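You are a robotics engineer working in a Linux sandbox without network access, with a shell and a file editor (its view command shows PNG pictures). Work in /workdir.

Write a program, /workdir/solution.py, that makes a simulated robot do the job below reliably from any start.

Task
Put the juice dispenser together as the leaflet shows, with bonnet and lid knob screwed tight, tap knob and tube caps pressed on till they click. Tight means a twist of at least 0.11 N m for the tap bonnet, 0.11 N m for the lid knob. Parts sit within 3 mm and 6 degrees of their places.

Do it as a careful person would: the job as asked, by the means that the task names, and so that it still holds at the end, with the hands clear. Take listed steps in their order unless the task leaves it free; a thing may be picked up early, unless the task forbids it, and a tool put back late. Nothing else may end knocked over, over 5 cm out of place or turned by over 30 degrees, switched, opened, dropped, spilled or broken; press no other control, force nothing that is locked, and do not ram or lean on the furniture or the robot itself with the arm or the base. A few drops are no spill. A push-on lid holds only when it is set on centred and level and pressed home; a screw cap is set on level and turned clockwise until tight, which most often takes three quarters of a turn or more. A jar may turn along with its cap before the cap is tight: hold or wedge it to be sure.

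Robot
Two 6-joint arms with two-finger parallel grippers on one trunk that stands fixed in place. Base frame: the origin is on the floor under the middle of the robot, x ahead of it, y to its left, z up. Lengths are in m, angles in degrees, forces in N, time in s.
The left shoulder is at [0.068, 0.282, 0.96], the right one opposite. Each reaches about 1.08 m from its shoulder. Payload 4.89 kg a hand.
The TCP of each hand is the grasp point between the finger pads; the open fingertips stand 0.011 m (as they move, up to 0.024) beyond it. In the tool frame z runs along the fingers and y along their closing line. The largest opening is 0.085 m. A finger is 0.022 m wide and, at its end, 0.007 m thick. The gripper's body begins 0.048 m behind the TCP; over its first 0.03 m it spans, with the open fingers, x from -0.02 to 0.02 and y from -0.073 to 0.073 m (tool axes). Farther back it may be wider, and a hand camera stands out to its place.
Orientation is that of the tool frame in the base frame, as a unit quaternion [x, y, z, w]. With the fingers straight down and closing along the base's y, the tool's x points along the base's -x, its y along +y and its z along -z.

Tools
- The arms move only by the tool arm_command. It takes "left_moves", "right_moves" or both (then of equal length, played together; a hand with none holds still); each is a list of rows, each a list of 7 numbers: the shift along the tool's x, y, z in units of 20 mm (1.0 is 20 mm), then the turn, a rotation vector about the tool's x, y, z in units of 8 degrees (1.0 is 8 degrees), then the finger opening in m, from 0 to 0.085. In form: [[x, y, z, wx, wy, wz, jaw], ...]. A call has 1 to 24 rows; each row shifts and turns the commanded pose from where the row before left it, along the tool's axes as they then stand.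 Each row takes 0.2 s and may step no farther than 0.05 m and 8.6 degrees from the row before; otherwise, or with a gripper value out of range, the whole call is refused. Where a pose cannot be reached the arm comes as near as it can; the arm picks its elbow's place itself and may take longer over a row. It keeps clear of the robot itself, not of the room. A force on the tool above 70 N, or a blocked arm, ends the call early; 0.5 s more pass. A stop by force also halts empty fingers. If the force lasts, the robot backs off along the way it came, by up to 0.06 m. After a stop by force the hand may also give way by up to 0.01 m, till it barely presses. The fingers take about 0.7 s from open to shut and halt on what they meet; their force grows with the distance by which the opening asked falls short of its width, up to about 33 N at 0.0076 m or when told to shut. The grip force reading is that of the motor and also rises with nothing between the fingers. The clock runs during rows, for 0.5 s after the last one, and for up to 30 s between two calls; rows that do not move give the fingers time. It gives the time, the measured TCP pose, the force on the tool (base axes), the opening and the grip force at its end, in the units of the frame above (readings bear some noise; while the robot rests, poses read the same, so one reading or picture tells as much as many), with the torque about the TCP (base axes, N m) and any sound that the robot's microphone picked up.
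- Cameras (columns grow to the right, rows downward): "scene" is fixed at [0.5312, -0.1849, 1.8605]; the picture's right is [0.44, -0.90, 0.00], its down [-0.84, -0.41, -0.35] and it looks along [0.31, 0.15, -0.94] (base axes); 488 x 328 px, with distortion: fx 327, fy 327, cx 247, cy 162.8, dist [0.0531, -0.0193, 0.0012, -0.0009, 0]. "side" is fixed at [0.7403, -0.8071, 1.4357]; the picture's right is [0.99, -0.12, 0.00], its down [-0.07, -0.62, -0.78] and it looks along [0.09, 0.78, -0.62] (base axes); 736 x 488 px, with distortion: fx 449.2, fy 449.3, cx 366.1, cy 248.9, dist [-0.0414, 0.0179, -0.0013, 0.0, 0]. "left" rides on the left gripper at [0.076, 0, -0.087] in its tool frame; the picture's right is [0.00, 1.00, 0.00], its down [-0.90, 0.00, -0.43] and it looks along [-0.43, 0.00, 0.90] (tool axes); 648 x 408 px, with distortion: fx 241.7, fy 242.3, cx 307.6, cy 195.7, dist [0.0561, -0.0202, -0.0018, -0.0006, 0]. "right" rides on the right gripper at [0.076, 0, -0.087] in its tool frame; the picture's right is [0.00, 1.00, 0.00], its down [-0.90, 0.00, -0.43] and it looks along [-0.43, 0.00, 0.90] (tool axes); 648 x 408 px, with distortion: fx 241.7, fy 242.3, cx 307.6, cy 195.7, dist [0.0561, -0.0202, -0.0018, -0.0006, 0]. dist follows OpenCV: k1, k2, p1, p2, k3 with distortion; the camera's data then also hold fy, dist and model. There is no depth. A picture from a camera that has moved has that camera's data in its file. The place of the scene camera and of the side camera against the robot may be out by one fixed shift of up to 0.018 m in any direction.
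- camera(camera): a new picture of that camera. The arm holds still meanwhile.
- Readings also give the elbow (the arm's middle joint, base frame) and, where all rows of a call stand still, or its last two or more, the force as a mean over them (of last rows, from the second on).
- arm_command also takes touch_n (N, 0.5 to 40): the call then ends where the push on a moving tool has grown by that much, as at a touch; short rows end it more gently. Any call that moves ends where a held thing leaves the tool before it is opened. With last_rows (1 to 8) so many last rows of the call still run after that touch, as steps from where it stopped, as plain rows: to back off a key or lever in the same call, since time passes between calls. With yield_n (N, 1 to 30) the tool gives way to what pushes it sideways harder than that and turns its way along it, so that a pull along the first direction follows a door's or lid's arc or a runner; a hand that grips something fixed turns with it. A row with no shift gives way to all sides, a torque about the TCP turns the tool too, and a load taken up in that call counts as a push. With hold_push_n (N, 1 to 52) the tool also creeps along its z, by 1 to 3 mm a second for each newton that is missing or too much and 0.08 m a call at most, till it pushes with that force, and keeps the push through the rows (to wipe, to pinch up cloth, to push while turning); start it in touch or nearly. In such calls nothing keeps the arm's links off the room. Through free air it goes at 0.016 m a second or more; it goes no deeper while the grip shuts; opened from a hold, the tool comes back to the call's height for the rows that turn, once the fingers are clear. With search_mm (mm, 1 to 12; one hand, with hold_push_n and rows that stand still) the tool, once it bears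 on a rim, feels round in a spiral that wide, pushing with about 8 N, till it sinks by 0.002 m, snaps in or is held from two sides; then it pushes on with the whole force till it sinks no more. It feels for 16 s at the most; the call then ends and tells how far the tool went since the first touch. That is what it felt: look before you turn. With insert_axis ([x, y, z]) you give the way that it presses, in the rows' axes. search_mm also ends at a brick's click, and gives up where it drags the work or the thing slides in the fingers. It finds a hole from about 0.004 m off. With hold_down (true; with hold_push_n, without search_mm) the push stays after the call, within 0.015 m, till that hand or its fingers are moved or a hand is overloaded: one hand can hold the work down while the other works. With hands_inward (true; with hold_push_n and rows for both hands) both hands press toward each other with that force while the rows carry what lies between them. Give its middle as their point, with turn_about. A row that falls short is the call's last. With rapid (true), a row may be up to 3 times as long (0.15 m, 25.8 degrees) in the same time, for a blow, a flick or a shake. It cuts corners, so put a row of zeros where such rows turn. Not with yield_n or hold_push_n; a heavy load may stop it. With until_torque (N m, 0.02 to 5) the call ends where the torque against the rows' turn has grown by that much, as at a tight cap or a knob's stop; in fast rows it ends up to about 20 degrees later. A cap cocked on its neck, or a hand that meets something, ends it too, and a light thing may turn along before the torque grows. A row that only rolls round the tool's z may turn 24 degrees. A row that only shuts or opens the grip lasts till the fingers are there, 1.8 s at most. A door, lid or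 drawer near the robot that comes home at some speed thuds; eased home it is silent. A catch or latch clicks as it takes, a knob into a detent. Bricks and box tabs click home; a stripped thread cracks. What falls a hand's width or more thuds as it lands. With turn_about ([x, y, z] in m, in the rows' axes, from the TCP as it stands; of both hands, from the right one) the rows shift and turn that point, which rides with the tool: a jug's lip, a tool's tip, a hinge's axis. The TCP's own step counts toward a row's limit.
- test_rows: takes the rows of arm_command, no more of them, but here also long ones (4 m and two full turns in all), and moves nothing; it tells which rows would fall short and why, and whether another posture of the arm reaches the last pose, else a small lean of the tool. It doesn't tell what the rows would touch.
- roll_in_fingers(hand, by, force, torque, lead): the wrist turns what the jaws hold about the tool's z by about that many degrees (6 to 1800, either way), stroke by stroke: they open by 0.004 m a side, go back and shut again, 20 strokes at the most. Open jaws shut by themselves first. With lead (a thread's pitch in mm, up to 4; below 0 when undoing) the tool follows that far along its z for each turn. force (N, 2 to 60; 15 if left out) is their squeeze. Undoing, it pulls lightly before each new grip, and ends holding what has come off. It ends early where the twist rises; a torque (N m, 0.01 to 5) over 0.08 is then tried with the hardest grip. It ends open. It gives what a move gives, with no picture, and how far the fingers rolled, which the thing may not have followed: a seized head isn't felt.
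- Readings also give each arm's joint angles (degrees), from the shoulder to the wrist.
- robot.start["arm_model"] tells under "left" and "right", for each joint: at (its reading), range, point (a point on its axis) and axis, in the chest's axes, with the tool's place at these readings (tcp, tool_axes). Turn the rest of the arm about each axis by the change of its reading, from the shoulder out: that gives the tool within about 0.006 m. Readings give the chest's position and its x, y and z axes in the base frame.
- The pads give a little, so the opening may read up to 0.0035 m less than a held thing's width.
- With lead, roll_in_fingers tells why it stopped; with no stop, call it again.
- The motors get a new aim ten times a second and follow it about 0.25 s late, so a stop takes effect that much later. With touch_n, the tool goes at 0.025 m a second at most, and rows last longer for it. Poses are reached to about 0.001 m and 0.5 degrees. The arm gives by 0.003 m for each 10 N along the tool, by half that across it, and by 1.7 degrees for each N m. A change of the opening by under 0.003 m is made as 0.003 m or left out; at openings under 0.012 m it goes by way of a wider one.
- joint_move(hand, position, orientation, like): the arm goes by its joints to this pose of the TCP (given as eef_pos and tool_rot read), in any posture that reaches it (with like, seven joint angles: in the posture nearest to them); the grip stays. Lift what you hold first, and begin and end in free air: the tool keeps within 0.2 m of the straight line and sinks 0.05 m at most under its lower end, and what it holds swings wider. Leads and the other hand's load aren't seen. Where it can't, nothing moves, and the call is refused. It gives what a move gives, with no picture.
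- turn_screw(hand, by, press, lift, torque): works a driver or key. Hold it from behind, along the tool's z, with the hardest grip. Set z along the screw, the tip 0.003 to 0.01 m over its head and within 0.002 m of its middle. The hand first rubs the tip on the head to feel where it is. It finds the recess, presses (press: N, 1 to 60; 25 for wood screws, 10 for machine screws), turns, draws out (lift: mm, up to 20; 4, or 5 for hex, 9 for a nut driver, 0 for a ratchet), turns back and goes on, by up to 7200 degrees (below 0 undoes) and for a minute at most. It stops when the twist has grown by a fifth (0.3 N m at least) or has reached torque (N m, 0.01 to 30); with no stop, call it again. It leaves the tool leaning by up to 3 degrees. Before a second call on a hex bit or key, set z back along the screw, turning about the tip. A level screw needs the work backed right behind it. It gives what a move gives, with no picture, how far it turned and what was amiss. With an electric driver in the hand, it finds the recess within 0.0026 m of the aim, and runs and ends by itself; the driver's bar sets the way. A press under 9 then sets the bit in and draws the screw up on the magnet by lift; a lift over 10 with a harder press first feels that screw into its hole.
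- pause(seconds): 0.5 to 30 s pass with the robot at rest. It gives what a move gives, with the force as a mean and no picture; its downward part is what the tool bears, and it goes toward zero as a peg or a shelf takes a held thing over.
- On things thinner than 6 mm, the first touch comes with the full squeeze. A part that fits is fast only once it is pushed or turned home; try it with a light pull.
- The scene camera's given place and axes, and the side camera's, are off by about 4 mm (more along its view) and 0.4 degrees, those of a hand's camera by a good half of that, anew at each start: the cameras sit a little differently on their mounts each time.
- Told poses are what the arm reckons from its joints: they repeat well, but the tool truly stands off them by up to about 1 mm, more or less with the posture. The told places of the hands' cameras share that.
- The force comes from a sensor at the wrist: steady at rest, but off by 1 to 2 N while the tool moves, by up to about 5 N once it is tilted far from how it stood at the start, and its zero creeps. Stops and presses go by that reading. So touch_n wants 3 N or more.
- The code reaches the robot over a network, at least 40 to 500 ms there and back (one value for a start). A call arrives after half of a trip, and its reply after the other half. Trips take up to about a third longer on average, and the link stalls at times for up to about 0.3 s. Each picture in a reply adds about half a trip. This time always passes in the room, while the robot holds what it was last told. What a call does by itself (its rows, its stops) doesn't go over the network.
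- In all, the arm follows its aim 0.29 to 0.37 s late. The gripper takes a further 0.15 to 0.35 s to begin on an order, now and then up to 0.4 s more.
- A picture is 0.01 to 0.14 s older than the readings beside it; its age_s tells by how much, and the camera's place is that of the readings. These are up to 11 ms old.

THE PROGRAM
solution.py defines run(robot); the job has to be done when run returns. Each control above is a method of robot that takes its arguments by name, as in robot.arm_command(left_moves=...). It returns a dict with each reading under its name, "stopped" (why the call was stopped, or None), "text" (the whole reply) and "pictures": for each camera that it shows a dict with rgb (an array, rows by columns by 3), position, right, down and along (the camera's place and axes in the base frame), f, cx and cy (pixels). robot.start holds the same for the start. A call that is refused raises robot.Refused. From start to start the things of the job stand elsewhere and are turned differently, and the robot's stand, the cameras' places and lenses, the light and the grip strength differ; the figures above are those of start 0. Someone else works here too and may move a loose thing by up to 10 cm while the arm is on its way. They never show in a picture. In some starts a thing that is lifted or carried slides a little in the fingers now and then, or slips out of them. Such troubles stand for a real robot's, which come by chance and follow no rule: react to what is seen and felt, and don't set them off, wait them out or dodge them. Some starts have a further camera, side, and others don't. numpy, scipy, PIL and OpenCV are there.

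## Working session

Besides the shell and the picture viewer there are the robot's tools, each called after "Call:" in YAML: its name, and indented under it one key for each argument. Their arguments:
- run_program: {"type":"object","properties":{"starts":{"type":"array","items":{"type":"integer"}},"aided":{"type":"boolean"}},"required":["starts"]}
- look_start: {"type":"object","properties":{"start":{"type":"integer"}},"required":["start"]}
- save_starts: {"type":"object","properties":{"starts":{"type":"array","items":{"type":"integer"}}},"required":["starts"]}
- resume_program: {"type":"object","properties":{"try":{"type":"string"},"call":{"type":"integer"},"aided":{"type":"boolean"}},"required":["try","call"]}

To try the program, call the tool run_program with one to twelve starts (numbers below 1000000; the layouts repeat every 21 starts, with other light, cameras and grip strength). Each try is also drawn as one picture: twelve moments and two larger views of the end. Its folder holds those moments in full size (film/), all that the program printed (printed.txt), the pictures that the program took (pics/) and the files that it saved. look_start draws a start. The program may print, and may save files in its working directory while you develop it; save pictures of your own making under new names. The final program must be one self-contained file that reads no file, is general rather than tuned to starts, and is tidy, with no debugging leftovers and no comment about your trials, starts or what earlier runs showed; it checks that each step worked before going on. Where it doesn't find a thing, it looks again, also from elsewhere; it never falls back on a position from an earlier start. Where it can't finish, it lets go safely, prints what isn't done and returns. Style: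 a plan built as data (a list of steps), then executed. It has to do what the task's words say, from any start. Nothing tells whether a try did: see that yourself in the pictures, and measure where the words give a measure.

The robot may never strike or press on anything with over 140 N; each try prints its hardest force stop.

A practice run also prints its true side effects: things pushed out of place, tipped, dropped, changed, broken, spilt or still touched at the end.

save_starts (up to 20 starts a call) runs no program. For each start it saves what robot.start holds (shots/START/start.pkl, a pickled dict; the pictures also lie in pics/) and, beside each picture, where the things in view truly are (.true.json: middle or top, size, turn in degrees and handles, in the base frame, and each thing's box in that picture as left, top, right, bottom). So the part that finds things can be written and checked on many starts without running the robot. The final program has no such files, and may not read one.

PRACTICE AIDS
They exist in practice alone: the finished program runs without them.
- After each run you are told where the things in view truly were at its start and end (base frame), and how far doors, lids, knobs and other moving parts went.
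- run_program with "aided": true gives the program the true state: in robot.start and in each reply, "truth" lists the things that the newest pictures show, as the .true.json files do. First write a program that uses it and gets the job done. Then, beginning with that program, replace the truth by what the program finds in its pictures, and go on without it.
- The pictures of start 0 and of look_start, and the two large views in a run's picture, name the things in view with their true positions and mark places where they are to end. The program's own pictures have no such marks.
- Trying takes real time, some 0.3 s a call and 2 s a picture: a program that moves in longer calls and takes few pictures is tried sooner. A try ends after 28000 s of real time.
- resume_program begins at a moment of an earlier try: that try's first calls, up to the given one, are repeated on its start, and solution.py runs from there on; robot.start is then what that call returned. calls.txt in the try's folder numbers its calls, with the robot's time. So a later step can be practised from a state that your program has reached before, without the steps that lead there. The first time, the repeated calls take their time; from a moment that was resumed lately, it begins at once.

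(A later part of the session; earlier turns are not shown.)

```bash
cd /workdir && cat src/a_core.py src/b_shapes.py
```

```text
"""Assembles the juice dispenser as its leaflet shows.

Lengths are in metres and angles in degrees; the shapes of the parts alone are given in millimetres.
"""
from dataclasses import dataclass
from functools import cache, cached_property
from itertools import product

import cv2
import numpy as np
from scipy.optimize import least_squares
from scipy.spatial.transform import Rotation

MM = 0.001
UP = np.array([0.0, 0.0, 1.0])
TABLE_Z = 0.74
TABLE_HALF = np.array([0.35, 0.665])


class Trouble(Exception):
    """A step did not go as it should."""


# ---------------------------------------------------------------- poses

def rot(vector):
    """Rotation matrix of a rotation vector in degrees."""
    return Rotation.from_rotvec(np.array(vector, float), degrees=True).as_matrix()


def rotvec(matrix):
    return Rotation.from_matrix(matrix).as_rotvec(degrees=True)


def wrap(angle, period=360.0):
    return (angle + period / 2) % period - period / 2


def bearing(vector):
    return float(np.degrees(np.arctan2(vector[1], vector[0])))


def heading(angle):
    return np.array([np.cos(np.radians(angle)), np.sin(np.radians(angle)), 0.0])


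def norm(vector, axis=-1):
    return np.linalg.norm(vector, axis=axis)


class Pose:
    """A rigid transform; `@` chains it with another or applies it to points."""

    def __init__(self, p=(0.0, 0.0, 0.0), R=None):
        self.p = np.array(p, float)
        self.R = np.eye(3) if R is None else R

    def __matmul__(self, other):
        if isinstance(other, Pose):
            return Pose(self @ other.p, self.R @ other.R)
        return np.asarray(other, float) @ self.R.T + self.p

    def inv(self):
        return Pose(-self.p @ self.R, self.R.T)

    def shifted(self, shift):
        return Pose(self.p + shift, self.R)

    def raised(self, height):
        return self.shifted(height * UP)

    def turned(self, angle, centre=None):
        """Turned about the vertical through `centre`."""
        centre = self.p if centre is None else centre
        turn = rot(angle * UP)
        return Pose(centre + turn @ (self.p - centre), turn @ self.R)

    @property
    def yaw(self):
        return bearing((self.R[0, 0] + self.R[1, 1], self.R[1, 0] - self.R[0, 1]))

    @property
    def tilt(self):
        return float(np.degrees(np.arccos(np.clip(self.R[2, 2], -1, 1))))


def upright(x, y, z, yaw=0.0):
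    return Pose((x, y, z), rot(yaw * UP))


DOWN = np.diag([-1.0, 1.0, -1.0])


def tool_rot(yaw, lean=0.0):
    """Fingers down, the camera looking toward `yaw`, the fingers leaning that way by `lean`."""
    return rot(yaw * UP) @ rot((0, -lean, 0)) @ DOWN


def tool_yaw(pose):
    return Pose(R=pose.R @ DOWN).yaw


def between(a, b, step, turn, long_way=False):
    """Poses from a (left out) to b. The turn about the vertical is kept apart, so a load stays level."""
    yaw_a, yaw_b = tool_yaw(a), tool_yaw(b)
    spin = wrap(yaw_b - yaw_a)
    if long_way:
        spin -= 360 * np.sign(spin)
    lean_a, lean_b = rot(-yaw_a * UP) @ a.R, rot(-yaw_b * UP) @ b.R
    swing = rotvec(lean_b @ lean_a.T)
    count = int(max(1, np.ceil(norm(b.p - a.p) / step), np.ceil(np.hypot(spin, norm(swing)) / turn)))
    t = np.arange(1, count + 1)[:, None] / count
    turns = rot((yaw_a + t * spin) * UP) @ rot(t * swing) @ lean_a
    return [Pose(p, R) for p, R in zip(a.p + t * (b.p - a.p), turns)]


# ---------------------------------------------------------------- the arms' build

UPPER_ARM, FOREARM, WRIST_LINK, WRIST_OFFSET, TOOL_LENGTH = 0.425, 0.392, 0.1, 0.134, 0.242
OPEN = 0.085


def arm_base(side):
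    return np.array([0.06, 0.42 * side, 0.96])


def posture(side, poses):
    """Inverse kinematics with the elbow up.

    Gives for each pose the reach to spare, the last two joint angles and balls (x, y, z, radius) round the links.
    """
    p, R = np.array([q.p for q in poses]), np.array([q.R for q in poses])
    base, z = arm_base(side), R[:, :, 2]
    wrist = p - TOOL_LENGTH * z - base
    radius = np.maximum(norm(wrist[:, :2]), 0.2)
    phi = np.arctan2(wrist[:, 1], wrist[:, 0]) + side * np.arcsin(WRIST_OFFSET / radius)
    out = np.c_[np.cos(phi), np.sin(phi), 0 * phi]
    across = np.cross(UP, out)
    link = np.cross(z, across)
    bend = np.degrees(np.arctan2(norm(link), -side * (z * across).sum(1)))
    link /= np.maximum(norm(link), 1e-6)[:, None]
    roll = np.degrees(np.arctan2((np.cross(link, R[:, :, 0]) * z).sum(1), -(link * R[:, :, 0]).sum(1)))
    inner = wrist - WRIST_LINK * link
    ahead, above = (inner * out).sum(1), inner[:, 2]
    span = np.hypot(ahead, above)
    cosine = (UPPER_ARM ** 2 + span ** 2 - FOREARM ** 2) / (2 * UPPER_ARM * span)
    lift = np.arctan2(above, ahead) + np.arccos(np.clip(cosine, -1, 1))
    elbow = UPPER_ARM * (np.cos(lift)[:, None] * out + np.sin(lift)[:, None] * UP)
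    fore = inner + side * 0.127 * across
    chain = [(wrist, 0.055), ((wrist + inner) / 2, 0.048), (inner, 0.055), (inner - 0.02 * link, 0.055),
             ((inner + fore) / 2, 0.048), (fore + side * 0.01 * across, 0.058), (elbow, 0.075),
             (elbow - side * 0.13 * across, 0.075)]
    chain += [(fore + t * (elbow - fore), 0.047) for t in np.linspace(0.15, 0.85, 6)]
    balls = np.stack([np.c_[base + at, np.full(len(p), r)] for at, r in chain], 1)
    return UPPER_ARM + FOREARM - span, bend, roll, balls


def tip_reach(opening):
    """How far the fingertips stand beyond the TCP."""
    return np.sqrt(0.0575 ** 2 - (opening / 2 - 0.0057) ** 2) - 0.033


def hand_balls(opening):
    """Balls (x, y, z, radius) round the hand and its camera, in the tool frame."""
    w, tip = opening / 2 / MM, tip_reach(opening) / MM
    quarter = [(7.5, w + 3.5, tip - 4, 4), (7.5, w + 3.5, tip - 15, 4), (7.5, w + 3.5, tip - 28, 4),
               (2, w + 9, tip - 18, 6), (2, w + 10, tip - 33, 8), (8, w + 25.5, tip - 51, 7.5),
               (12, w + 7.5, tip - 44.5, 8), (8, (w + 85) / 2, (tip - 120) / 2, 8),
               (7, 60, -70, 9), (7, 60, -85, 9), (6, 40, -80, 14), (10, 18, -88, 20)]
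    balls = [(a * x, b * y, z, r) for x, y, z, r in quarter for a in (-1, 1) for b in (-1, 1)]
    balls += [(0, 0, -118, 41), (0, 0, -150, 43), (0, 0, -190, 45), (81, 0, -98, 32), (52, 0, -120, 22)]
    return np.array(balls, float) * MM


# ---------------------------------------------------------------- the parts' shapes

@dataclass
class Solid:
    """An upright cylinder, cone or box in a part's frame (mm), hollow if it has a wall."""
    z0: float
    z1: float
    r: float = 0.0
    half: tuple = (0.0, 0.0)
    at: tuple = (0.0, 0.0)
    wall: float = 0.0
    taper: float = 0.0
    edges: str = "top foot side"
    opaque: bool = True

    def radius(self, z):
        return self.r - self.taper * np.clip((self.z1 - z) / (self.z1 - self.z0), 0, 1)

    def distance(self, points):
        """Signed distance of points in the part's frame (m)."""
        q = np.abs(points[..., :2] / MM - self.at) - self.half
        flat = norm(np.maximum(q, 0)) + np.minimum(q.max(-1), 0) - self.radius(points[..., 2] / MM)
        if self.wall:
            flat = np.maximum(flat, -flat - self.wall)
        high = np.abs(points[..., 2] / MM - (self.z0 + self.z1) / 2) - (self.z1 - self.z0) / 2
        return (np.hypot(np.maximum(flat, 0), np.maximum(high, 0)) + np.minimum(np.maximum(flat, high), 0)) * MM

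    def rim(self, z, inset=0.0):
        """Points with tangents along a level outline."""
        if self.r:
            count = int(np.clip(self.r * 1.2, 12, 72)) // 4 * 4
            a = (np.arange(count) + 0.5) * 2 * np.pi / count
            out = np.c_[np.cos(a), np.sin(a)]
            flat, tangent = (self.radius(z) - inset) * out, out[:, ::-1] * (-1, 1)
        else:
            corners = np.array([(1, 1), (-1, 1), (-1, -1), (1, -1)]) * np.subtract(self.half, inset)
            sides = [(a, b, int(np.clip(length / 3, 0, 20))) for a, b, length in
                     zip(corners, np.roll(corners, -1, 0), 2 * self.half)]
            flat = np.vstack([np.linspace(a, b, n + 2)[1:-1] for a, b, n in sides])
            tangent = np.vstack([np.tile((b - a) / norm(b - a), (n, 1)) for a, b, n in sides])
        return np.c_[flat + self.at, np.full(len(flat), z), tangent, np.zeros(len(flat))]

    def flanks(self, eye):
        """Points with tangents along the upright outlines that an eye (mm) sees."""
        heights = np.linspace(self.z0, self.z1, 2 + int(np.clip((self.z1 - self.z0) / 4, 2, 10)))[1:-1]
        if not self.r:
            feet = np.array(list(product((-1, 1), repeat=2))) * self.half + self.at
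            return np.array([[*foot, z, *UP] for foot in feet for z in heights])
        slope, to_eye = self.taper / (self.z1 - self.z0), eye[:2] - self.at
        cosine = (self.r + slope * (eye[2] - self.z1)) / max(norm(to_eye), 1e-6)
        ways = [heading(bearing(to_eye) + sign * np.degrees(np.arccos(np.clip(cosine, -1, 1)))) for sign in (-1, 1)]
        points = [[*(self.at + self.radius(z) * way[:2]), z, *(UP + slope * way)] for way in ways for z in heights]
        return np.array(points)[:len(points) if abs(cosine) < 1 else 0]

    def outline(self, eye):
        makers = {"top": lambda: self.rim(self.z1), "foot": lambda: self.rim(self.z0),
                  "bore": lambda: self.rim(self.z1, self.wall), "side": lambda: self.flanks(eye / MM)}
        return np.vstack([np.zeros((0, 6))] + [makers[edge]() for edge in self.edges.split()])


# Each frame lies in the middle of the part's foot (stand and tank: on the tank's axis), x toward the front.
SHAPES = {
    "stand": [Solid(0, 11.5, half=(127.5, 84.3), at=(43.4, 0), edges="top foot"),
              Solid(11.5, 16.6, half=(31.4, 53.5), at=(130, 0), wall=2.5, edges="top bore"),
              Solid(11.5, 105, 57.8, edges="side"), Solid(105, 112, 81, edges=""),
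              Solid(112, 126, 81, wall=5.4, edges="top bore")],
    "pan": [Solid(0, 19.8, half=(27.9, 49.9), wall=2.8, edges="top bore foot side"),
            Solid(0, 4, half=(27, 49), edges="")],
    "grate": [Solid(12, 15.7, half=(24.3, 46), edges="top"),
              Solid(15.7, 30.8, half=(10.8, 1.2), at=(0, 44.7), edges="top side"),
              Solid(15.7, 30.8, half=(10.8, 1.2), at=(0, -44.7), edges="top side"),
              Solid(0, 12, half=(24, 1), at=(0, 45), edges=""), Solid(0, 12, half=(24, 1), at=(0, -45), edges="")],
    "tank": [Solid(0.8, 134.8, 74.9, wall=3.7, edges="top bore foot", opaque=False),
             Solid(4, 25.7, 23.6, at=(0, -34), wall=3.3, edges="top bore"),
             Solid(4, 25.7, 19.6, at=(0, 36), wall=3.3, edges="top bore"),
             Solid(11.7, 45.7, 14.9, at=(125, 0), wall=4.5, edges="top bore foot side"),
             Solid(15, 30, half=(18, 7), at=(93, 0), edges="")],
    "plunger": [Solid(0.5, 24, 10), Solid(24, 57.3, 2.9, edges="top side")],
    "bonnet": [Solid(0, 15.9, 20, wall=16.6, edges="top bore foot side")],
    "tap knob": [Solid(0, 23.3, 12.6, taper=3.9)],
    "ice tube": [Solid(0, 112, 19.9, wall=3.2, edges="top bore side")],
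    "infuser": [Solid(0, 112, 15.9, wall=3.2, edges="top bore foot side")],
    "ice cap": [Solid(0, 14.4, 23.3)],
    "infuser cap": [Solid(0, 14.4, 19.3)],
    "lid": [Solid(8, 11.5, 76.6, edges="top"), Solid(0, 8, 70, edges=""), Solid(12, 25.7, 13.9),
            Solid(25.7, 37.8, 2.7, edges="top side")],
    "lid knob": [Solid(0, 16.6, 11, edges="foot side"), Solid(16.6, 26.8, 16.8)],
    "leaflet": [Solid(-3, 0, half=(150, 212), at=(150, 0), edges="top")],
}


def distance_to(name, pose, points):
    local = pose.inv() @ points
    return np.min([solid.distance(local) for solid in SHAPES[name]], 0)


@cache
def extent(name):
    """How far the part reaches from its frame's origin."""
    return max(np.hypot(norm(np.abs(solid.at) + solid.half) + solid.r, solid.z1) for solid in SHAPES[name]) * MM


@cache
def load_balls(name):
    """Balls round a part, in its own frame."""
    balls = []
    for solid in SHAPES[name]:
        size = np.array([solid.half[0] + solid.r, solid.half[1] + solid.r, (solid.z1 - solid.z0) / 2])
        radius = np.clip(size.min(), 4, 12)
        inner = np.maximum(size - radius, 0)
        for z in np.linspace(-inner[2], inner[2], 1 + int(np.ceil(inner[2] / 12))):
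            count = 1 + int(np.ceil(inner[:2].max() / 4))
            for a in np.linspace(0, 360, count, endpoint=False) if solid.r else ():
                balls.append([*(solid.at + inner[0] * heading(a)[:2]), z + solid.z0 + size[2], radius])
            for i, j in product((-1, 0, 1), repeat=2) if not solid.r else ():
                balls.append([*(solid.at + inner[:2] * (i, j)), z + solid.z0 + size[2], radius])
    return np.unique(np.array(balls), axis=0) * MM
```

```bash
cd /workdir && cat src/c_vision.py src/c_wfind.py
```

```text
# ---------------------------------------------------------------- pictures

# Straight stretches of the open hand's outline as its camera sees them (tool frame, mm; mirrored in y).
HAND_OUTLINE = np.array([
    [-11, 42.6, 4, -11, 42.6, -24]])


def hand_shadow(opening):
    """The border of what the left half of the hand hides from its camera (tool frame)."""
    w, tip = opening / 2 / MM, tip_reach(opening) / MM
    return np.array([(13, 72, -72), (11, w + 34, tip - 49), (10, w + 23, tip - 45), (9, w + 14, tip - 20),
                     (11.5, w + 8, tip - 8), (11.5, w + 8, tip), (11.5, w - 0.5, tip), (-11, w - 0.5, tip),
                     (-11, w - 1, tip - 38), (-12, max(w - 5, 0), tip - 47), (22, min(w, 18), -50), (22, 0, -50),
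                     (0, 0, -85), (0, 72, -85)]) * MM


class View:
    """A picture with its camera. A hand's picture comes with the hand's pose and opening, and with
    the correction of the camera's told place on it."""

    def __init__(self, picture, tool=None, opening=OPEN, mount=Pose()):
        told = Pose(picture["position"], np.array([picture[k] for k in ("right", "down", "along")], float).T)
        self.pose, self.tool, self.opening = told @ mount, tool, opening
        self.focal = np.array([picture["f"], picture.get("fy", picture["f"])])
        self.centre = np.array([picture["cx"], picture["cy"]])
        self.dist = np.array(picture.get("dist", np.zeros(5)), float)
        self.rgb = cv2.GaussianBlur(np.asarray(picture["rgb"], np.float32)[:, :, :3], (0, 0), 0.6)
        self.clear = np.zeros(self.rgb.shape[:2], np.uint8)
        self.clear[3:-3, 3:-3] = 1
        for sign in (-1, 1) if tool else ():
            cv2.fillPoly(self.clear, [self.project(tool @ (hand_shadow(opening) * (1, sign, 1))).astype(np.int32)], 0)

    @cached_property
    def grain(self):
        return edge_grain(self.rgb, 0.05)

    @cached_property
    def level(self):
        return np.log(np.median(self.rgb[::4, ::4], (0, 1)) + 10).mean()

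    def project(self, points):
        """Pixels of points in the base frame; far outside the picture for what is not before the lens."""
        local = (points - self.pose.p) @ self.pose.R
        depth = np.maximum(local[..., 2], 1e-3)
        x, y = local[..., 0] / depth, local[..., 1] / depth
        r2 = np.minimum(x * x + y * y, 3.0)
        k1, k2, p1, p2, k3 = self.dist
        radial = 1 + r2 * (k1 + r2 * (k2 + r2 * k3))
        xy = np.stack([x * radial + 2 * p1 * x * y + p2 * (r2 + 2 * x * x),
                       y * radial + p1 * (r2 + 2 * y * y) + 2 * p2 * x * y], -1)
        return np.clip(xy * self.focal + self.centre, -2000, 2000)

    def sample(self, image, pixels, how=cv2.INTER_LINEAR):
        grid = pixels.astype(np.float32).reshape(-1, pixels.shape[-2], 2)
        return cv2.remap(image, grid, None, how).reshape(pixels.shape[:-1] + image.shape[2:])

    def sees(self, pixels):
        return self.sample(self.clear, pixels, cv2.INTER_NEAREST) > 0

    def trace(self, outline):
        """Pixels and unit normals of outline points (x, y, z and a tangent)."""
        pixels = self.project(outline[:, :3])
        along = self.project(outline[:, :3] + 1e-4 * outline[:, 3:]) - pixels
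        return pixels, along[:, ::-1] * (-1, 1) / np.maximum(norm(along), 1e-9)[:, None]

    def edges(self, pixels, normals, spread):
        """For each pixel: how far along its normal the likeliest edge lies, and how clear that edge is (0 to 1)."""
        steps = np.arange(-3 * spread - 1, 3 * spread + 1.01, 0.25)
        across = pixels[:, None] + steps[:, None] * normals[:, None]
        along = normals[:, None, ::-1] * (-1, 1)
        colours = np.mean([self.sample(self.rgb, across + k * along, cv2.INTER_CUBIC) for k in (-1.2, 0, 1.2)], 0)
        slope = norm(colours[:, 4:] - colours[:, :-4]) / (colours.mean((1, 2)) + 25)[:, None]
        before, here, after, steps = slope[:, :-2], slope[:, 1:-1], slope[:, 2:], steps[3:-3]
        merit = (here >= before) * (here > after) * np.sqrt(here) * np.exp(-0.5 * (steps / spread) ** 2)
        best = np.arange(len(pixels)), merit.argmax(1)
        before, here, after = before[best], here[best], after[best]
        offset = steps[best[1]] + np.clip(0.125 * (before - after) / np.minimum(before - 2 * here + after, -1e-9), -1, 1)
        return offset, (merit[best] > 0) * here ** 2 / (here ** 2 + 0.07 ** 2)


def edge_grain(rgb, faint):
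    """For each pixel: the direction across its edge as (cos 2a, sin 2a), shorter where the edge is faint."""
    dx, dy = (cv2.Sobel(rgb, cv2.CV_32F, *order, scale=0.125) for order in ((1, 0), (0, 1)))
    xx, yy, xy = (dx * dx).sum(2), (dy * dy).sum(2), (dx * dy).sum(2)
    floor = (faint * (cv2.blur(rgb.mean(2), (7, 7)) + 25)) ** 2
    return np.stack([xx - yy, 2 * xy], -1) / (xx + yy + floor)[..., None]


def doubled(directions):
    x, y = directions[..., 0], directions[..., 1]
    return np.stack([x * x - y * y, 2 * x * y], -1)


def placed(pose, outline):
    return np.c_[pose @ outline[:, :3], outline[:, 3:] @ pose.R.T]


def whole_outline(name, pose, eye):
    outline = np.vstack([solid.outline(pose.inv() @ eye) for solid in SHAPES[name]])
    return outline * (MM, MM, MM, 1, 1, 1)


def unhidden(points, eye, things):
    """Which points no thing ({name: pose}) hides from the eye."""
    way = (eye - points) / norm(eye - points)[:, None]
    steps = np.r_[1:30:1.5, 30:300:4] * MM
    rays = points[:, None] + way[:, None] * steps[steps < norm(eye - points).min(), None]
    clear = np.ones(len(points), bool)
    for name, pose in things.items():
        near = norm(rays - pose.p) < extent(name)
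        if name != "leaflet" and near.any():
            local = pose.inv() @ rays[near]
            near[near] = np.min([solid.distance(local) for solid in SHAPES[name] if solid.opaque], 0) < -0.3 * MM
            clear &= ~near.any(1)
    return clear


def seen_outline(name, pose, view, others):
    """The points of a part's outline that the view shows, in the part's frame."""
    outline = whole_outline(name, pose, view.pose.p)
    points = pose @ outline[:, :3]
    shown = view.sees(view.project(points))
    if view.tool:
        shown |= (np.abs(view.tool.inv() @ points) < (0.03, view.opening / 2 - MM, 0.03)).all(1)
    if shown.any():
        shown[shown] = unhidden(points[shown], view.pose.p, {**others, name: pose})
    return outline[shown]


def nudged(pose, change):
    return Pose(pose.p + change[:3] * MM, rot(change[3:]) @ pose.R)


def fit_outline(pose, sights, freedom, spreads=(2.0, 1.4, 1.0, 0.8, 0.7)):
    """Moves a pose till its outlines, as (view, outline) pairs, lie on edges in the pictures.

    `freedom` tells how far it may shift (mm) and turn about the base's axes. Gives the pose and
    for each view the support of each outline point (0 to 1).
    """
    change, support = np.zeros(6), []
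    for spread in spreads:
        stiffness = np.diag(1 / (np.square(freedom) + 1e-8))
        pull, now, support = -stiffness @ change, nudged(pose, change), []
        for view, outline in sights:
            world = placed(now, outline)
            pixels, normals = view.trace(world)
            offset, clearness = view.edges(pixels, normals, spread)
            moved = view.project(world[:, :3] + 0.1 * MM * np.eye(3)[:, None]) - pixels
            shift = 10 * (moved * normals).sum(2).T
            slopes = np.c_[shift, np.radians(np.cross((world[:, :3] - now.p) / MM, shift))]
            weight = clearness / (1 + (offset / (0.6 * spread)) ** 2)
            stiffness += slopes.T @ (slopes * weight[:, None])
            pull += slopes.T @ (weight * offset)
            support.append(clearness * np.exp(-0.5 * (offset / 0.9) ** 2))
        change += np.linalg.solve(stiffness, pull)
    return nudged(pose, change), support


def yellowness(rgb):
    tone = np.log(rgb + 25)
    return (tone[..., 0] + tone[..., 1]) / 2 - tone[..., 2]


def find_table(views):
    """The table top's pose: where its outline has wood inside and none outside."""
    cell = 0.01
    xs, ys = np.arange(0.1, 1.9, cell), np.arange(-1.5, 1.5, cell)
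    grid = np.stack(np.meshgrid(xs, ys, [TABLE_Z], indexing="ij"), -1)[:, :, 0]
    slope = np.zeros(grid.shape[:2] + (2,), np.float32)
    for view in views:
        pixels = view.project(grid)
        wood = cv2.GaussianBlur(yellowness(view.sample(view.rgb, pixels)), (0, 0), 1.0)
        seen = cv2.erode(view.sees(pixels).astype(np.uint8), np.ones((7, 7), np.uint8))
        slope += np.tanh(np.stack(np.gradient(wood), -1) / 0.08) * seen[..., None]
    best = (-np.inf, None)
    for yaw in np.arange(-25, 25.1, 1.0):
        stamp = np.zeros((171, 171, 2), np.float32)
        for axis, sign in product((0, 1), (-1, 1)):
            edge = np.zeros((int(2 * TABLE_HALF[1 - axis] / cell), 3))
            edge[:, axis] = sign * TABLE_HALF[axis]
            edge[:, 1 - axis] = np.linspace(-1, 1, len(edge)) * TABLE_HALF[1 - axis]
            turn = rot(yaw * UP)
            i, j = np.round((edge @ turn.T)[:, :2] / cell).astype(int).T + 85
            stamp[i, j] = -sign * turn[:2, axis]
        score = sum(cv2.filter2D(slope[..., k], -1, stamp[..., k], borderType=cv2.BORDER_CONSTANT) for k in (0, 1))
        i, j = np.unravel_index(score.argmax(), score.shape)
        if score[i, j] > best[0]:
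            best = (score[i, j], upright(xs[i], ys[j], TABLE_Z, yaw))
    return best[1]


# ---------------------------------------------------------------- finding things

# For each part, the lowest and highest (red - green, blue - green, brightness) of its top, in logarithms.
TINTS = {
    "tap knob": ((0.5, -0.5, -0.8), (1.6, 0.1, 0.6)),
    "ice cap": ((-1.2, 0.2, -0.8), (-0.25, 0.9, 0.7)),
    "infuser cap": ((-1.1, -1.4, -0.8), (-0.3, -0.45, 0.6)),
    "lid knob": ((-0.15, -0.5, -2.5), (0.15, 0.15, -0.4)),
    "ice tube": ((-0.3, -0.9, -3.5), (0.5, 0.2, -1.1)),
    "infuser": ((-0.1, -0.45, -0.8), (0.15, 0.1, 0.4)),
    "pan": ((-0.12, -0.15, -0.6), (0.08, 0.15, 0.4)),
    "bonnet": ((-0.1, -0.27, -0.4), (0.1, 0.1, 1.2)),
    "plunger": ((-0.08, -0.2, 0.2), (0.1, 0.1, 1.2)),
    "lid": ((-0.2, -0.3, -0.7), (0.08, 0.1, 1.0)),
}
CELL = 0.002


def is_round(name):
    return all(solid.r and solid.at == (0, 0) for solid in SHAPES[name])


def tint_match(name, pose, views, others):
    """How well the colour of the part's top suits it (0 to 1)."""
    if name not in TINTS:
        return 1.0
    solid = max(SHAPES[name], key=lambda s: s.r + s.half[0])
    spots = pose @ (solid.rim(solid.z1, 0.45 * (solid.r + solid.half[0]))[:, :3] * MM)
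    tints = []
    for view in views:
        pixels = view.project(spots)
        shown = view.sees(pixels) & unhidden(spots, view.pose.p, others)
        if shown.mean() > 0.5:
            red, green, blue = np.log(np.median(view.sample(view.rgb, pixels)[shown], 0) + 10)
            tints.append((red - green, blue - green, (red + green + blue) / 3 - view.level))
    if not tints:
        return 0.5
    tint = np.median(tints, 0)
    return float(np.exp(-0.5 * norm((tint - np.clip(tint, *TINTS[name])) / (0.08, 0.12, 0.25)) ** 2))


def refine(name, pose, views, others, freedom, spreads=(2.0, 1.4, 1.0, 0.8, 0.7)):
    """Fits a part to the views. Gives its pose, how well its outline is borne out and how much of it shows."""
    sights = [(view, seen_outline(name, pose, view, others)) for view in views]
    sights = [(view, outline) for view, outline in sights if len(outline) >= 8]
    if not sights:
        return pose, 0.0, 0.0
    pose, support = fit_outline(pose, sights, freedom, spreads)
    shown = max(len(outline) / len(whole_outline(name, pose, view.pose.p)) for view, outline in sights)
    return pose, float(np.concatenate(support).mean()), shown


class Chart:
    """Edges that several views agree on, in level planes over a patch of the table."""

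    def __init__(self, views, frame, half):
        self.views, self.frame = views, frame
        self.axes = [np.arange(-h, h, CELL) for h in half]
        self.planes = {}

    def plane(self, level):
        if level not in self.planes:
            grid = self.frame @ np.stack(np.meshgrid(*self.axes, [level * 2 * CELL]), -1)[:, :, 0]
            total, weights = 0.0, 0.15
            for view in self.views:
                pixels = view.project(grid)
                steep = ((view.pose.p[2] - grid[..., 2]) / norm(grid - view.pose.p)) ** 3
                weight = (steep * cv2.erode(view.sees(pixels).astype(np.uint8), np.ones((3, 3))))[..., None]
                total, weights = total + weight * edge_grain(view.sample(view.rgb, pixels), 0.04), weights + weight
            self.planes[level] = (total / weights).astype(np.float32)
        return self.planes[level]

    def response(self, outline):
        """How well an outline (chart's axes) is borne out with its origin at each cell."""
        size = int(np.ceil(np.abs(outline[:, :2]).max() / CELL))
        cells = np.round(outline[:, :2] / CELL).astype(int) + size
        levels, score = np.round(outline[:, 2] / (2 * CELL)).astype(int), 0.0
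        for level in set(levels):
            stamp = np.zeros((2 * size + 1, 2 * size + 1, 2), np.float32)
            np.add.at(stamp, tuple(cells[levels == level, ::-1].T), -doubled(outline[levels == level, 3:]))
            for k in (0, 1):
                score += cv2.filter2D(self.plane(level)[..., k], -1, stamp[..., k], borderType=cv2.BORDER_CONSTANT)
        return score / len(outline)

    def score(self, outline):
        """The same for one outline in its place."""
        cells = (outline[:, :2] - [axis[0] for axis in self.axes]) / CELL
        levels, score = np.round(outline[:, 2] / (2 * CELL)).astype(int), 0.0
        for level in set(levels):
            grain = cv2.remap(self.plane(level), cells[None, levels == level].astype(np.float32), None, cv2.INTER_LINEAR)
            score -= (grain[0] * doubled(outline[levels == level, 3:])).sum()
        return score / len(outline)

    def candidates(self, name, rest, room, count):
        """The likeliest free places of a part that rests in the given way."""
        eye = np.array([0, 0, 0.6])
        outline = placed(rest, whole_outline(name, rest, eye))
        outline = outline[(np.abs(outline[:, 5]) < 0.5) & unhidden(outline[:, :3], eye, {name: rest})]
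        radial = np.abs((outline[:, :2] * outline[:, 3:5]).sum(1)) < 1e-6
        turning = radial.mean() < 0.2
        yaws = np.arange(0, 360 if rest.tilt > 1 else 180, 5.0) if turning else [0.0]
        best, best_yaw = np.full([len(axis) for axis in self.axes[::-1]], -1.0), 0.0
        for yaw in yaws:
            score = self.response(placed(upright(0, 0, 0, yaw), outline if turning else outline[radial]))
            best, best_yaw = np.maximum(best, score), np.where(score > best, yaw, best_yaw)
        rows, columns = np.nonzero(best == cv2.dilate(best, np.ones((9, 9))))
        found = []
        for k in np.argsort(-best[rows, columns])[:40 * count]:
            spot = self.axes[0][columns[k]], self.axes[1][rows[k]], 0
            pose = upright(*spot, best_yaw[rows[k], columns[k]])
            if not room.holds(self.frame @ pose.p):
                continue
            if not turning and not radial.all():
                pose = max((upright(*spot, yaw) for yaw in np.arange(0, 360, 1.5)),
                           key=lambda turned: self.score(placed(turned, outline)))
            if room.fits(name, self.frame @ pose @ rest):
                found.append(self.frame @ pose @ rest)
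            if len(found) == count:
                break
        return found

    def find(self, name, room, rest=Pose(), count=8):
        """The best supported pose of a part, with its merit (0 to 1)."""
        others, best = room.without(name), (None, 0.0)
        for pose in self.candidates(name, rest, room, count):
            views = sorted((view for view in self.views if view.sees(view.project(pose.p[None]))[0]),
                           key=lambda view: norm(view.pose.p - pose.p))[:4]
            pose, support, shown = refine(name, pose, views, others, (4, 4, 0.5, 0, 0, 0 if is_round(name) and rest.tilt < 1 else 4))
            merit = support * min(1.0, 2 * shown) * (0.3 + 0.7 * tint_match(name, pose, views, others))
            self.log.append((name, merit, support, pose))
            if merit > best[1]:
                best = pose, merit
        return best
```

```bash
cd /workdir && cat src/d_motion.py src/e_grasps.py
```

```text
# ---------------------------------------------------------------- the room and the arms

class Room:
    """Where the table and the things on it are."""

    def __init__(self, table):
        self.table = table
        self.things = {}

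    def without(self, *names):
        return {name: pose for name, pose in self.things.items() if name not in names}

    def holds(self, points, margin=0.0):
        """Whether the points lie over the table."""
        return bool((np.abs((self.table.inv() @ points)[..., :2]) < TABLE_HALF - margin).all())

    def gap_round(self, name, pose):
        """The gap between a part at that pose and the other things."""
        balls = load_balls(name)
        return self.clearance(np.c_[pose @ balls[:, :3], balls[:, 3]], ("table", name)).min()

    def fits(self, name, pose):
        """Whether the part could be there: clear of the others, and not inside the tank."""
        in_tank = name != "tank" and "tank" in self.things and norm(self.things["tank"].p - pose.p) < 0.075
        return not in_tank and self.gap_round(name, pose) > -0.008

    def clearance(self, balls, skip=()):
        """For each ball, the gap to the nearest of table, walls and things."""
        centres, radii = balls[..., :3], balls[..., 3]
        local = self.table.inv() @ centres
        gap = np.minimum(TABLE_HALF[0] + 0.02 - local[..., 0], TABLE_HALF[1] + 0.24 + local[..., 1])
        if "table" not in skip:
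            gap = np.minimum(gap, local[..., 2])
        for name, pose in self.things.items():
            if name not in skip:
                near = norm(centres - pose.p) < extent(name) + 0.12
                gap[near] = np.minimum(gap[near], distance_to(name, pose, centres[near]))
        return gap - radii


def apart(first, second):
    """Gaps between each posture of one arm and each of the other, both given as rows of balls."""
    a, b = first[:, None, -19:, None], second[None, :, None, -19:]
    return (norm(a[..., :3] - b[..., :3]) - a[..., 3] - b[..., 3]).min((2, 3))


class Arm:
    def __init__(self, robot, name, room):
        self.robot, self.name, self.room = robot, name, room
        self.side = 1 if name == "left" else -1
        self.home = Pose((0.42, 0.33 * self.side, 1.08), tool_rot(0))
        self.other = None
        self.mount = Pose()
        self.jaw = OPEN
        self.load = None
        self.station = None
        self.read(robot.start)
        self.aim = self.pose

    def read(self, reply):
        self.reply = reply
        self.pose = Pose(reply[self.name + "_eef_pos"], Rotation.from_quat(reply[self.name + "_tool_rot"]).as_matrix())
        self.force = np.array(reply[self.name + "_contact_force"], float)
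        self.torque = np.array(reply[self.name + "_torque"], float)
        self.width = reply[self.name + "_gripper_width"]
        return reply

    def send(self, rows, **options):
        moves = {self.name + "_moves": [[float(v) for v in row] for row in rows]}
        self.read(self.robot.arm_command(**moves, **options))
        for row in rows:
            self.aim = self.aim @ Pose(0.02 * np.array(row[:3]), rot(8 * np.array(row[3:6])))
        off, turn = self.pose.p - self.aim.p, rotvec(self.pose.R @ self.aim.R.T)
        share = 1.0 if self.reply["stopped"] or norm(off) > 0.001 or norm(turn) > 0.6 else 0.3
        self.aim = Pose(self.aim.p + share * off, rot(share * turn) @ self.aim.R)
        return self.reply

    def rows(self, poses):
        rows, last = [], self.aim
        for pose in poses:
            step = last.inv() @ pose
            rows.append([*step.p / 0.02, *rotvec(step.R) / 8, self.jaw])
            last = pose
        return rows

    def follow(self, poses, **options):
        for k in range(0, len(poses), 24):
            if self.send(self.rows(poses[k:k + 24]), **options)["stopped"]:
                break
        return self.reply

    def line(self, goal, step=0.04, **options):
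        return self.follow(between(self.aim, goal, step, 8), **options)

    def look(self):
        return View(self.robot.camera(camera=self.name)["pictures"][self.name], self.pose, self.width, self.mount)

    def reaches(self, poses, spare=0.008):
        reach, bend, roll, _ = posture(self.side, poses)
        return (reach > spare) & (np.abs(roll) < 170) & (bend > 20) & (bend < 160)

    def balls(self, poses, opening, load=None):
        """For each pose, balls round the hand, its load and the arm."""
        balls = hand_balls(opening)
        if load:
            held = load_balls(load[0])
            balls = np.vstack([balls, np.c_[load[1] @ held[:, :3], held[:, 3]]])
        hand = np.array([np.c_[pose @ balls[:, :3], balls[:, 3]] for pose in poses])
        return np.concatenate([hand, posture(self.side, poses)[3]], 1)

    def ball_gaps(self, poses, opening, skip=(), load=None):
        balls = self.balls(poses, opening, load)
        gaps = self.room.clearance(balls, (*skip, load[0]) if load else skip)
        return np.c_[gaps, apart(balls, self.other.balls([self.other.station or self.other.home], OPEN))[:, 0] - 0.03]

    def gaps(self, poses):
        """For each pose, the smallest gap between the arm as it is now and anything else."""
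        return self.ball_gaps(poses, max(self.jaw, self.width), load=self.load).min(1)

    def within_reach(self, pose, height):
        """The pose at that height, drawn toward the shoulder as far as it needs to be."""
        inward = heading(bearing(arm_base(self.side) - pose.p))
        tries = [Pose((*pose.p[:2], height) + d * inward, pose.R) for d in np.arange(0, 0.3, 0.01)]
        return tries[int(np.argmax(self.reaches(tries)))]

    def route(self, start, goal, margin=0.02):
        """Legs of a free way from start to goal, as low and as direct as can be; None if there is none."""
        ends = self.gaps([start, goal]) - 0.003
        for detour, height in product((False, True), (None, *np.arange(0.80, 1.26, 0.04))):
            stops = [start, goal]
            if height is not None:
                if height < min(start.p[2], goal.p[2]):
                    continue
                stops[1:1] = [self.within_reach(pose, max(height, pose.p[2])) for pose in (start, goal)]
            if detour:
                middle = Pose((start.p + goal.p) / 2, start.R)
                back = middle.shifted(0.22 * heading(bearing(arm_base(self.side) - middle.p)))
                stops.insert(len(stops) // 2, back if height is None else self.within_reach(back, height))
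            legs = []
            for a, b in zip(stops, stops[1:]):
                if norm(a.p - b.p) < 1e-4 and norm(rotvec(a.R.T @ b.R)) < 0.1:
                    continue
                for long_way in (False, True):
                    poses = between(a, b, 0.015, 6, long_way)
                    roll = posture(self.side, [a] + poses)[2]
                    if np.abs(np.diff(roll)).max() < 90:
                        break
                at = np.array([pose.p for pose in poses])
                wanted = np.min([np.full(len(at), margin), ends[0] + 0.3 * norm(at - start.p),
                                 ends[1] + 0.3 * norm(at - goal.p)], 0)
                if not self.reaches(poses, 0.002).all() or (self.gaps(poses) < wanted).any():
                    break
                legs.append((b, long_way))
            else:
                return legs
        return None

    def travel(self, goal):
        legs = self.route(self.aim, goal)
        if legs is None:
            raise Trouble(f"the {self.name} arm finds no free way")
        for stop, long_way in legs:
            if self.follow(between(self.aim, stop, 0.045, 8.3, long_way))["stopped"]:
                raise Trouble(f"the {self.name} arm was stopped on its way: {self.reply['stopped']}")

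    def park(self):
        if norm(self.pose.p - self.home.p) > 0.02:
            self.travel(self.home)


# ---------------------------------------------------------------- grasps

@dataclass
class Grip:
    """How a part is held (mm, in its frame)."""
    width: float
    top: float
    tips: float
    spots: tuple = ((0, 0),)
    play: float = 16.0
    leans: tuple = (0, 10, 20, 30, 40, 50, 60)
    round: bool = True


def rim_spots(radius):
    return tuple(tuple(radius * heading(a)[:2]) for a in range(0, 360, 15))


GRIPS = {
    "stand": Grip(5.4, 126, 114.5, rim_spots(78.6), 20, (0, 10, 20, 30), False),
    "pan": Grip(2.8, 20, 5, ((0, 48.6), (0, -48.6)), 20, (0, 10, -10, 20, -20, 30, -30), False),
    "grate": Grip(2.4, 31, 19, ((0, 44.6), (0, -44.6)), 16, (0, 10, -10, 20, -20, 30, -30), False),
    "tank": Grip(3.7, 135, 103, rim_spots(73.2), 20, (0, 10, 20, 30), False),
    "plunger": Grip(6, 58, 38),
    "bonnet": Grip(40, 16, 2.5),
    "tap knob": Grip(24, 25.5, 9),
    "ice tube": Grip(40, 112, 85),
    "infuser": Grip(32, 112, 85),
    "ice cap": Grip(46.6, 14.6, 2.5),
    "infuser cap": Grip(38.6, 14.6, 2.5),
    "lid": Grip(28, 26, 14.5),
    "lid knob": Grip(33.6, 28, 10),
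}


@dataclass
class Grasp:
    """A tool pose in a part's frame. Grasps of one kind differ only by the part's symmetry."""
    kind: tuple
    pose: Pose


def grasps(name):
    grip, found = GRIPS[name], []
    for spot, lean in product(grip.spots, grip.leans):
        yaws = range(0, 360, 15) if grip.round else (bearing(spot) + 90, bearing(spot) - 90)
        for way, yaw in enumerate(yaws):
            R = tool_rot(yaw, lean)
            sine, cosine = abs(np.sin(np.radians(lean))), np.cos(np.radians(lean))
            middle = (grip.top + grip.tips) / 2 * MM
            depth = min((middle - grip.tips * MM - 0.011 * sine) / cosine, 0.018)
            tcp = np.array([spot[0] * MM, spot[1] * MM, middle]) + (depth - tip_reach(grip.width * MM)) * R[:, 2]
            kind = (lean,) if grip.round else (lean, way) if len(grip.spots) == 2 else (lean, way, spot)
            found.append(Grasp(kind, Pose(tcp, R)))
    return found


def usable_grasps(arm, name, pose, rise=0.03):
    """The best grasp of each kind by which the arm can hold the part at that pose: {kind: (cost, grasp)}."""
    grip, all_grasps = GRIPS[name], grasps(name)
    tools = [pose @ grasp.pose for grasp in all_grasps]
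    keep = np.flatnonzero(arm.reaches(tools) & arm.reaches([tool.raised(rise) for tool in tools]))
    best = {}
    if len(keep):
        tools = [tools[k] for k in keep]
        gaps = np.concatenate([arm.ball_gaps([tool.raised(height) for tool in tools], opening * MM, (name,))
                               for height, opening in ((0, grip.width), (0, grip.width + grip.play),
                                                       (rise, grip.width + grip.play))], 1)
        spare, _, roll, _ = posture(arm.side, tools)
        costs = (np.maximum(0.015 - gaps, 0) ** 2).max(1) * 2e4 + (np.maximum(0.015 - gaps, 0) ** 2).sum(1) * 2e3
        costs += np.abs(roll) / 180 + np.maximum(0.03 - spare, 0) * 50
        for k, cost, gap in zip(keep, costs, gaps.min(1)):
            grasp = all_grasps[k]
            cost += abs(grasp.kind[0]) / 8
            if gap > 0.001 and cost < best.get(grasp.kind, (np.inf,))[0]:
                best[grasp.kind] = (cost, grasp)
    return best
```

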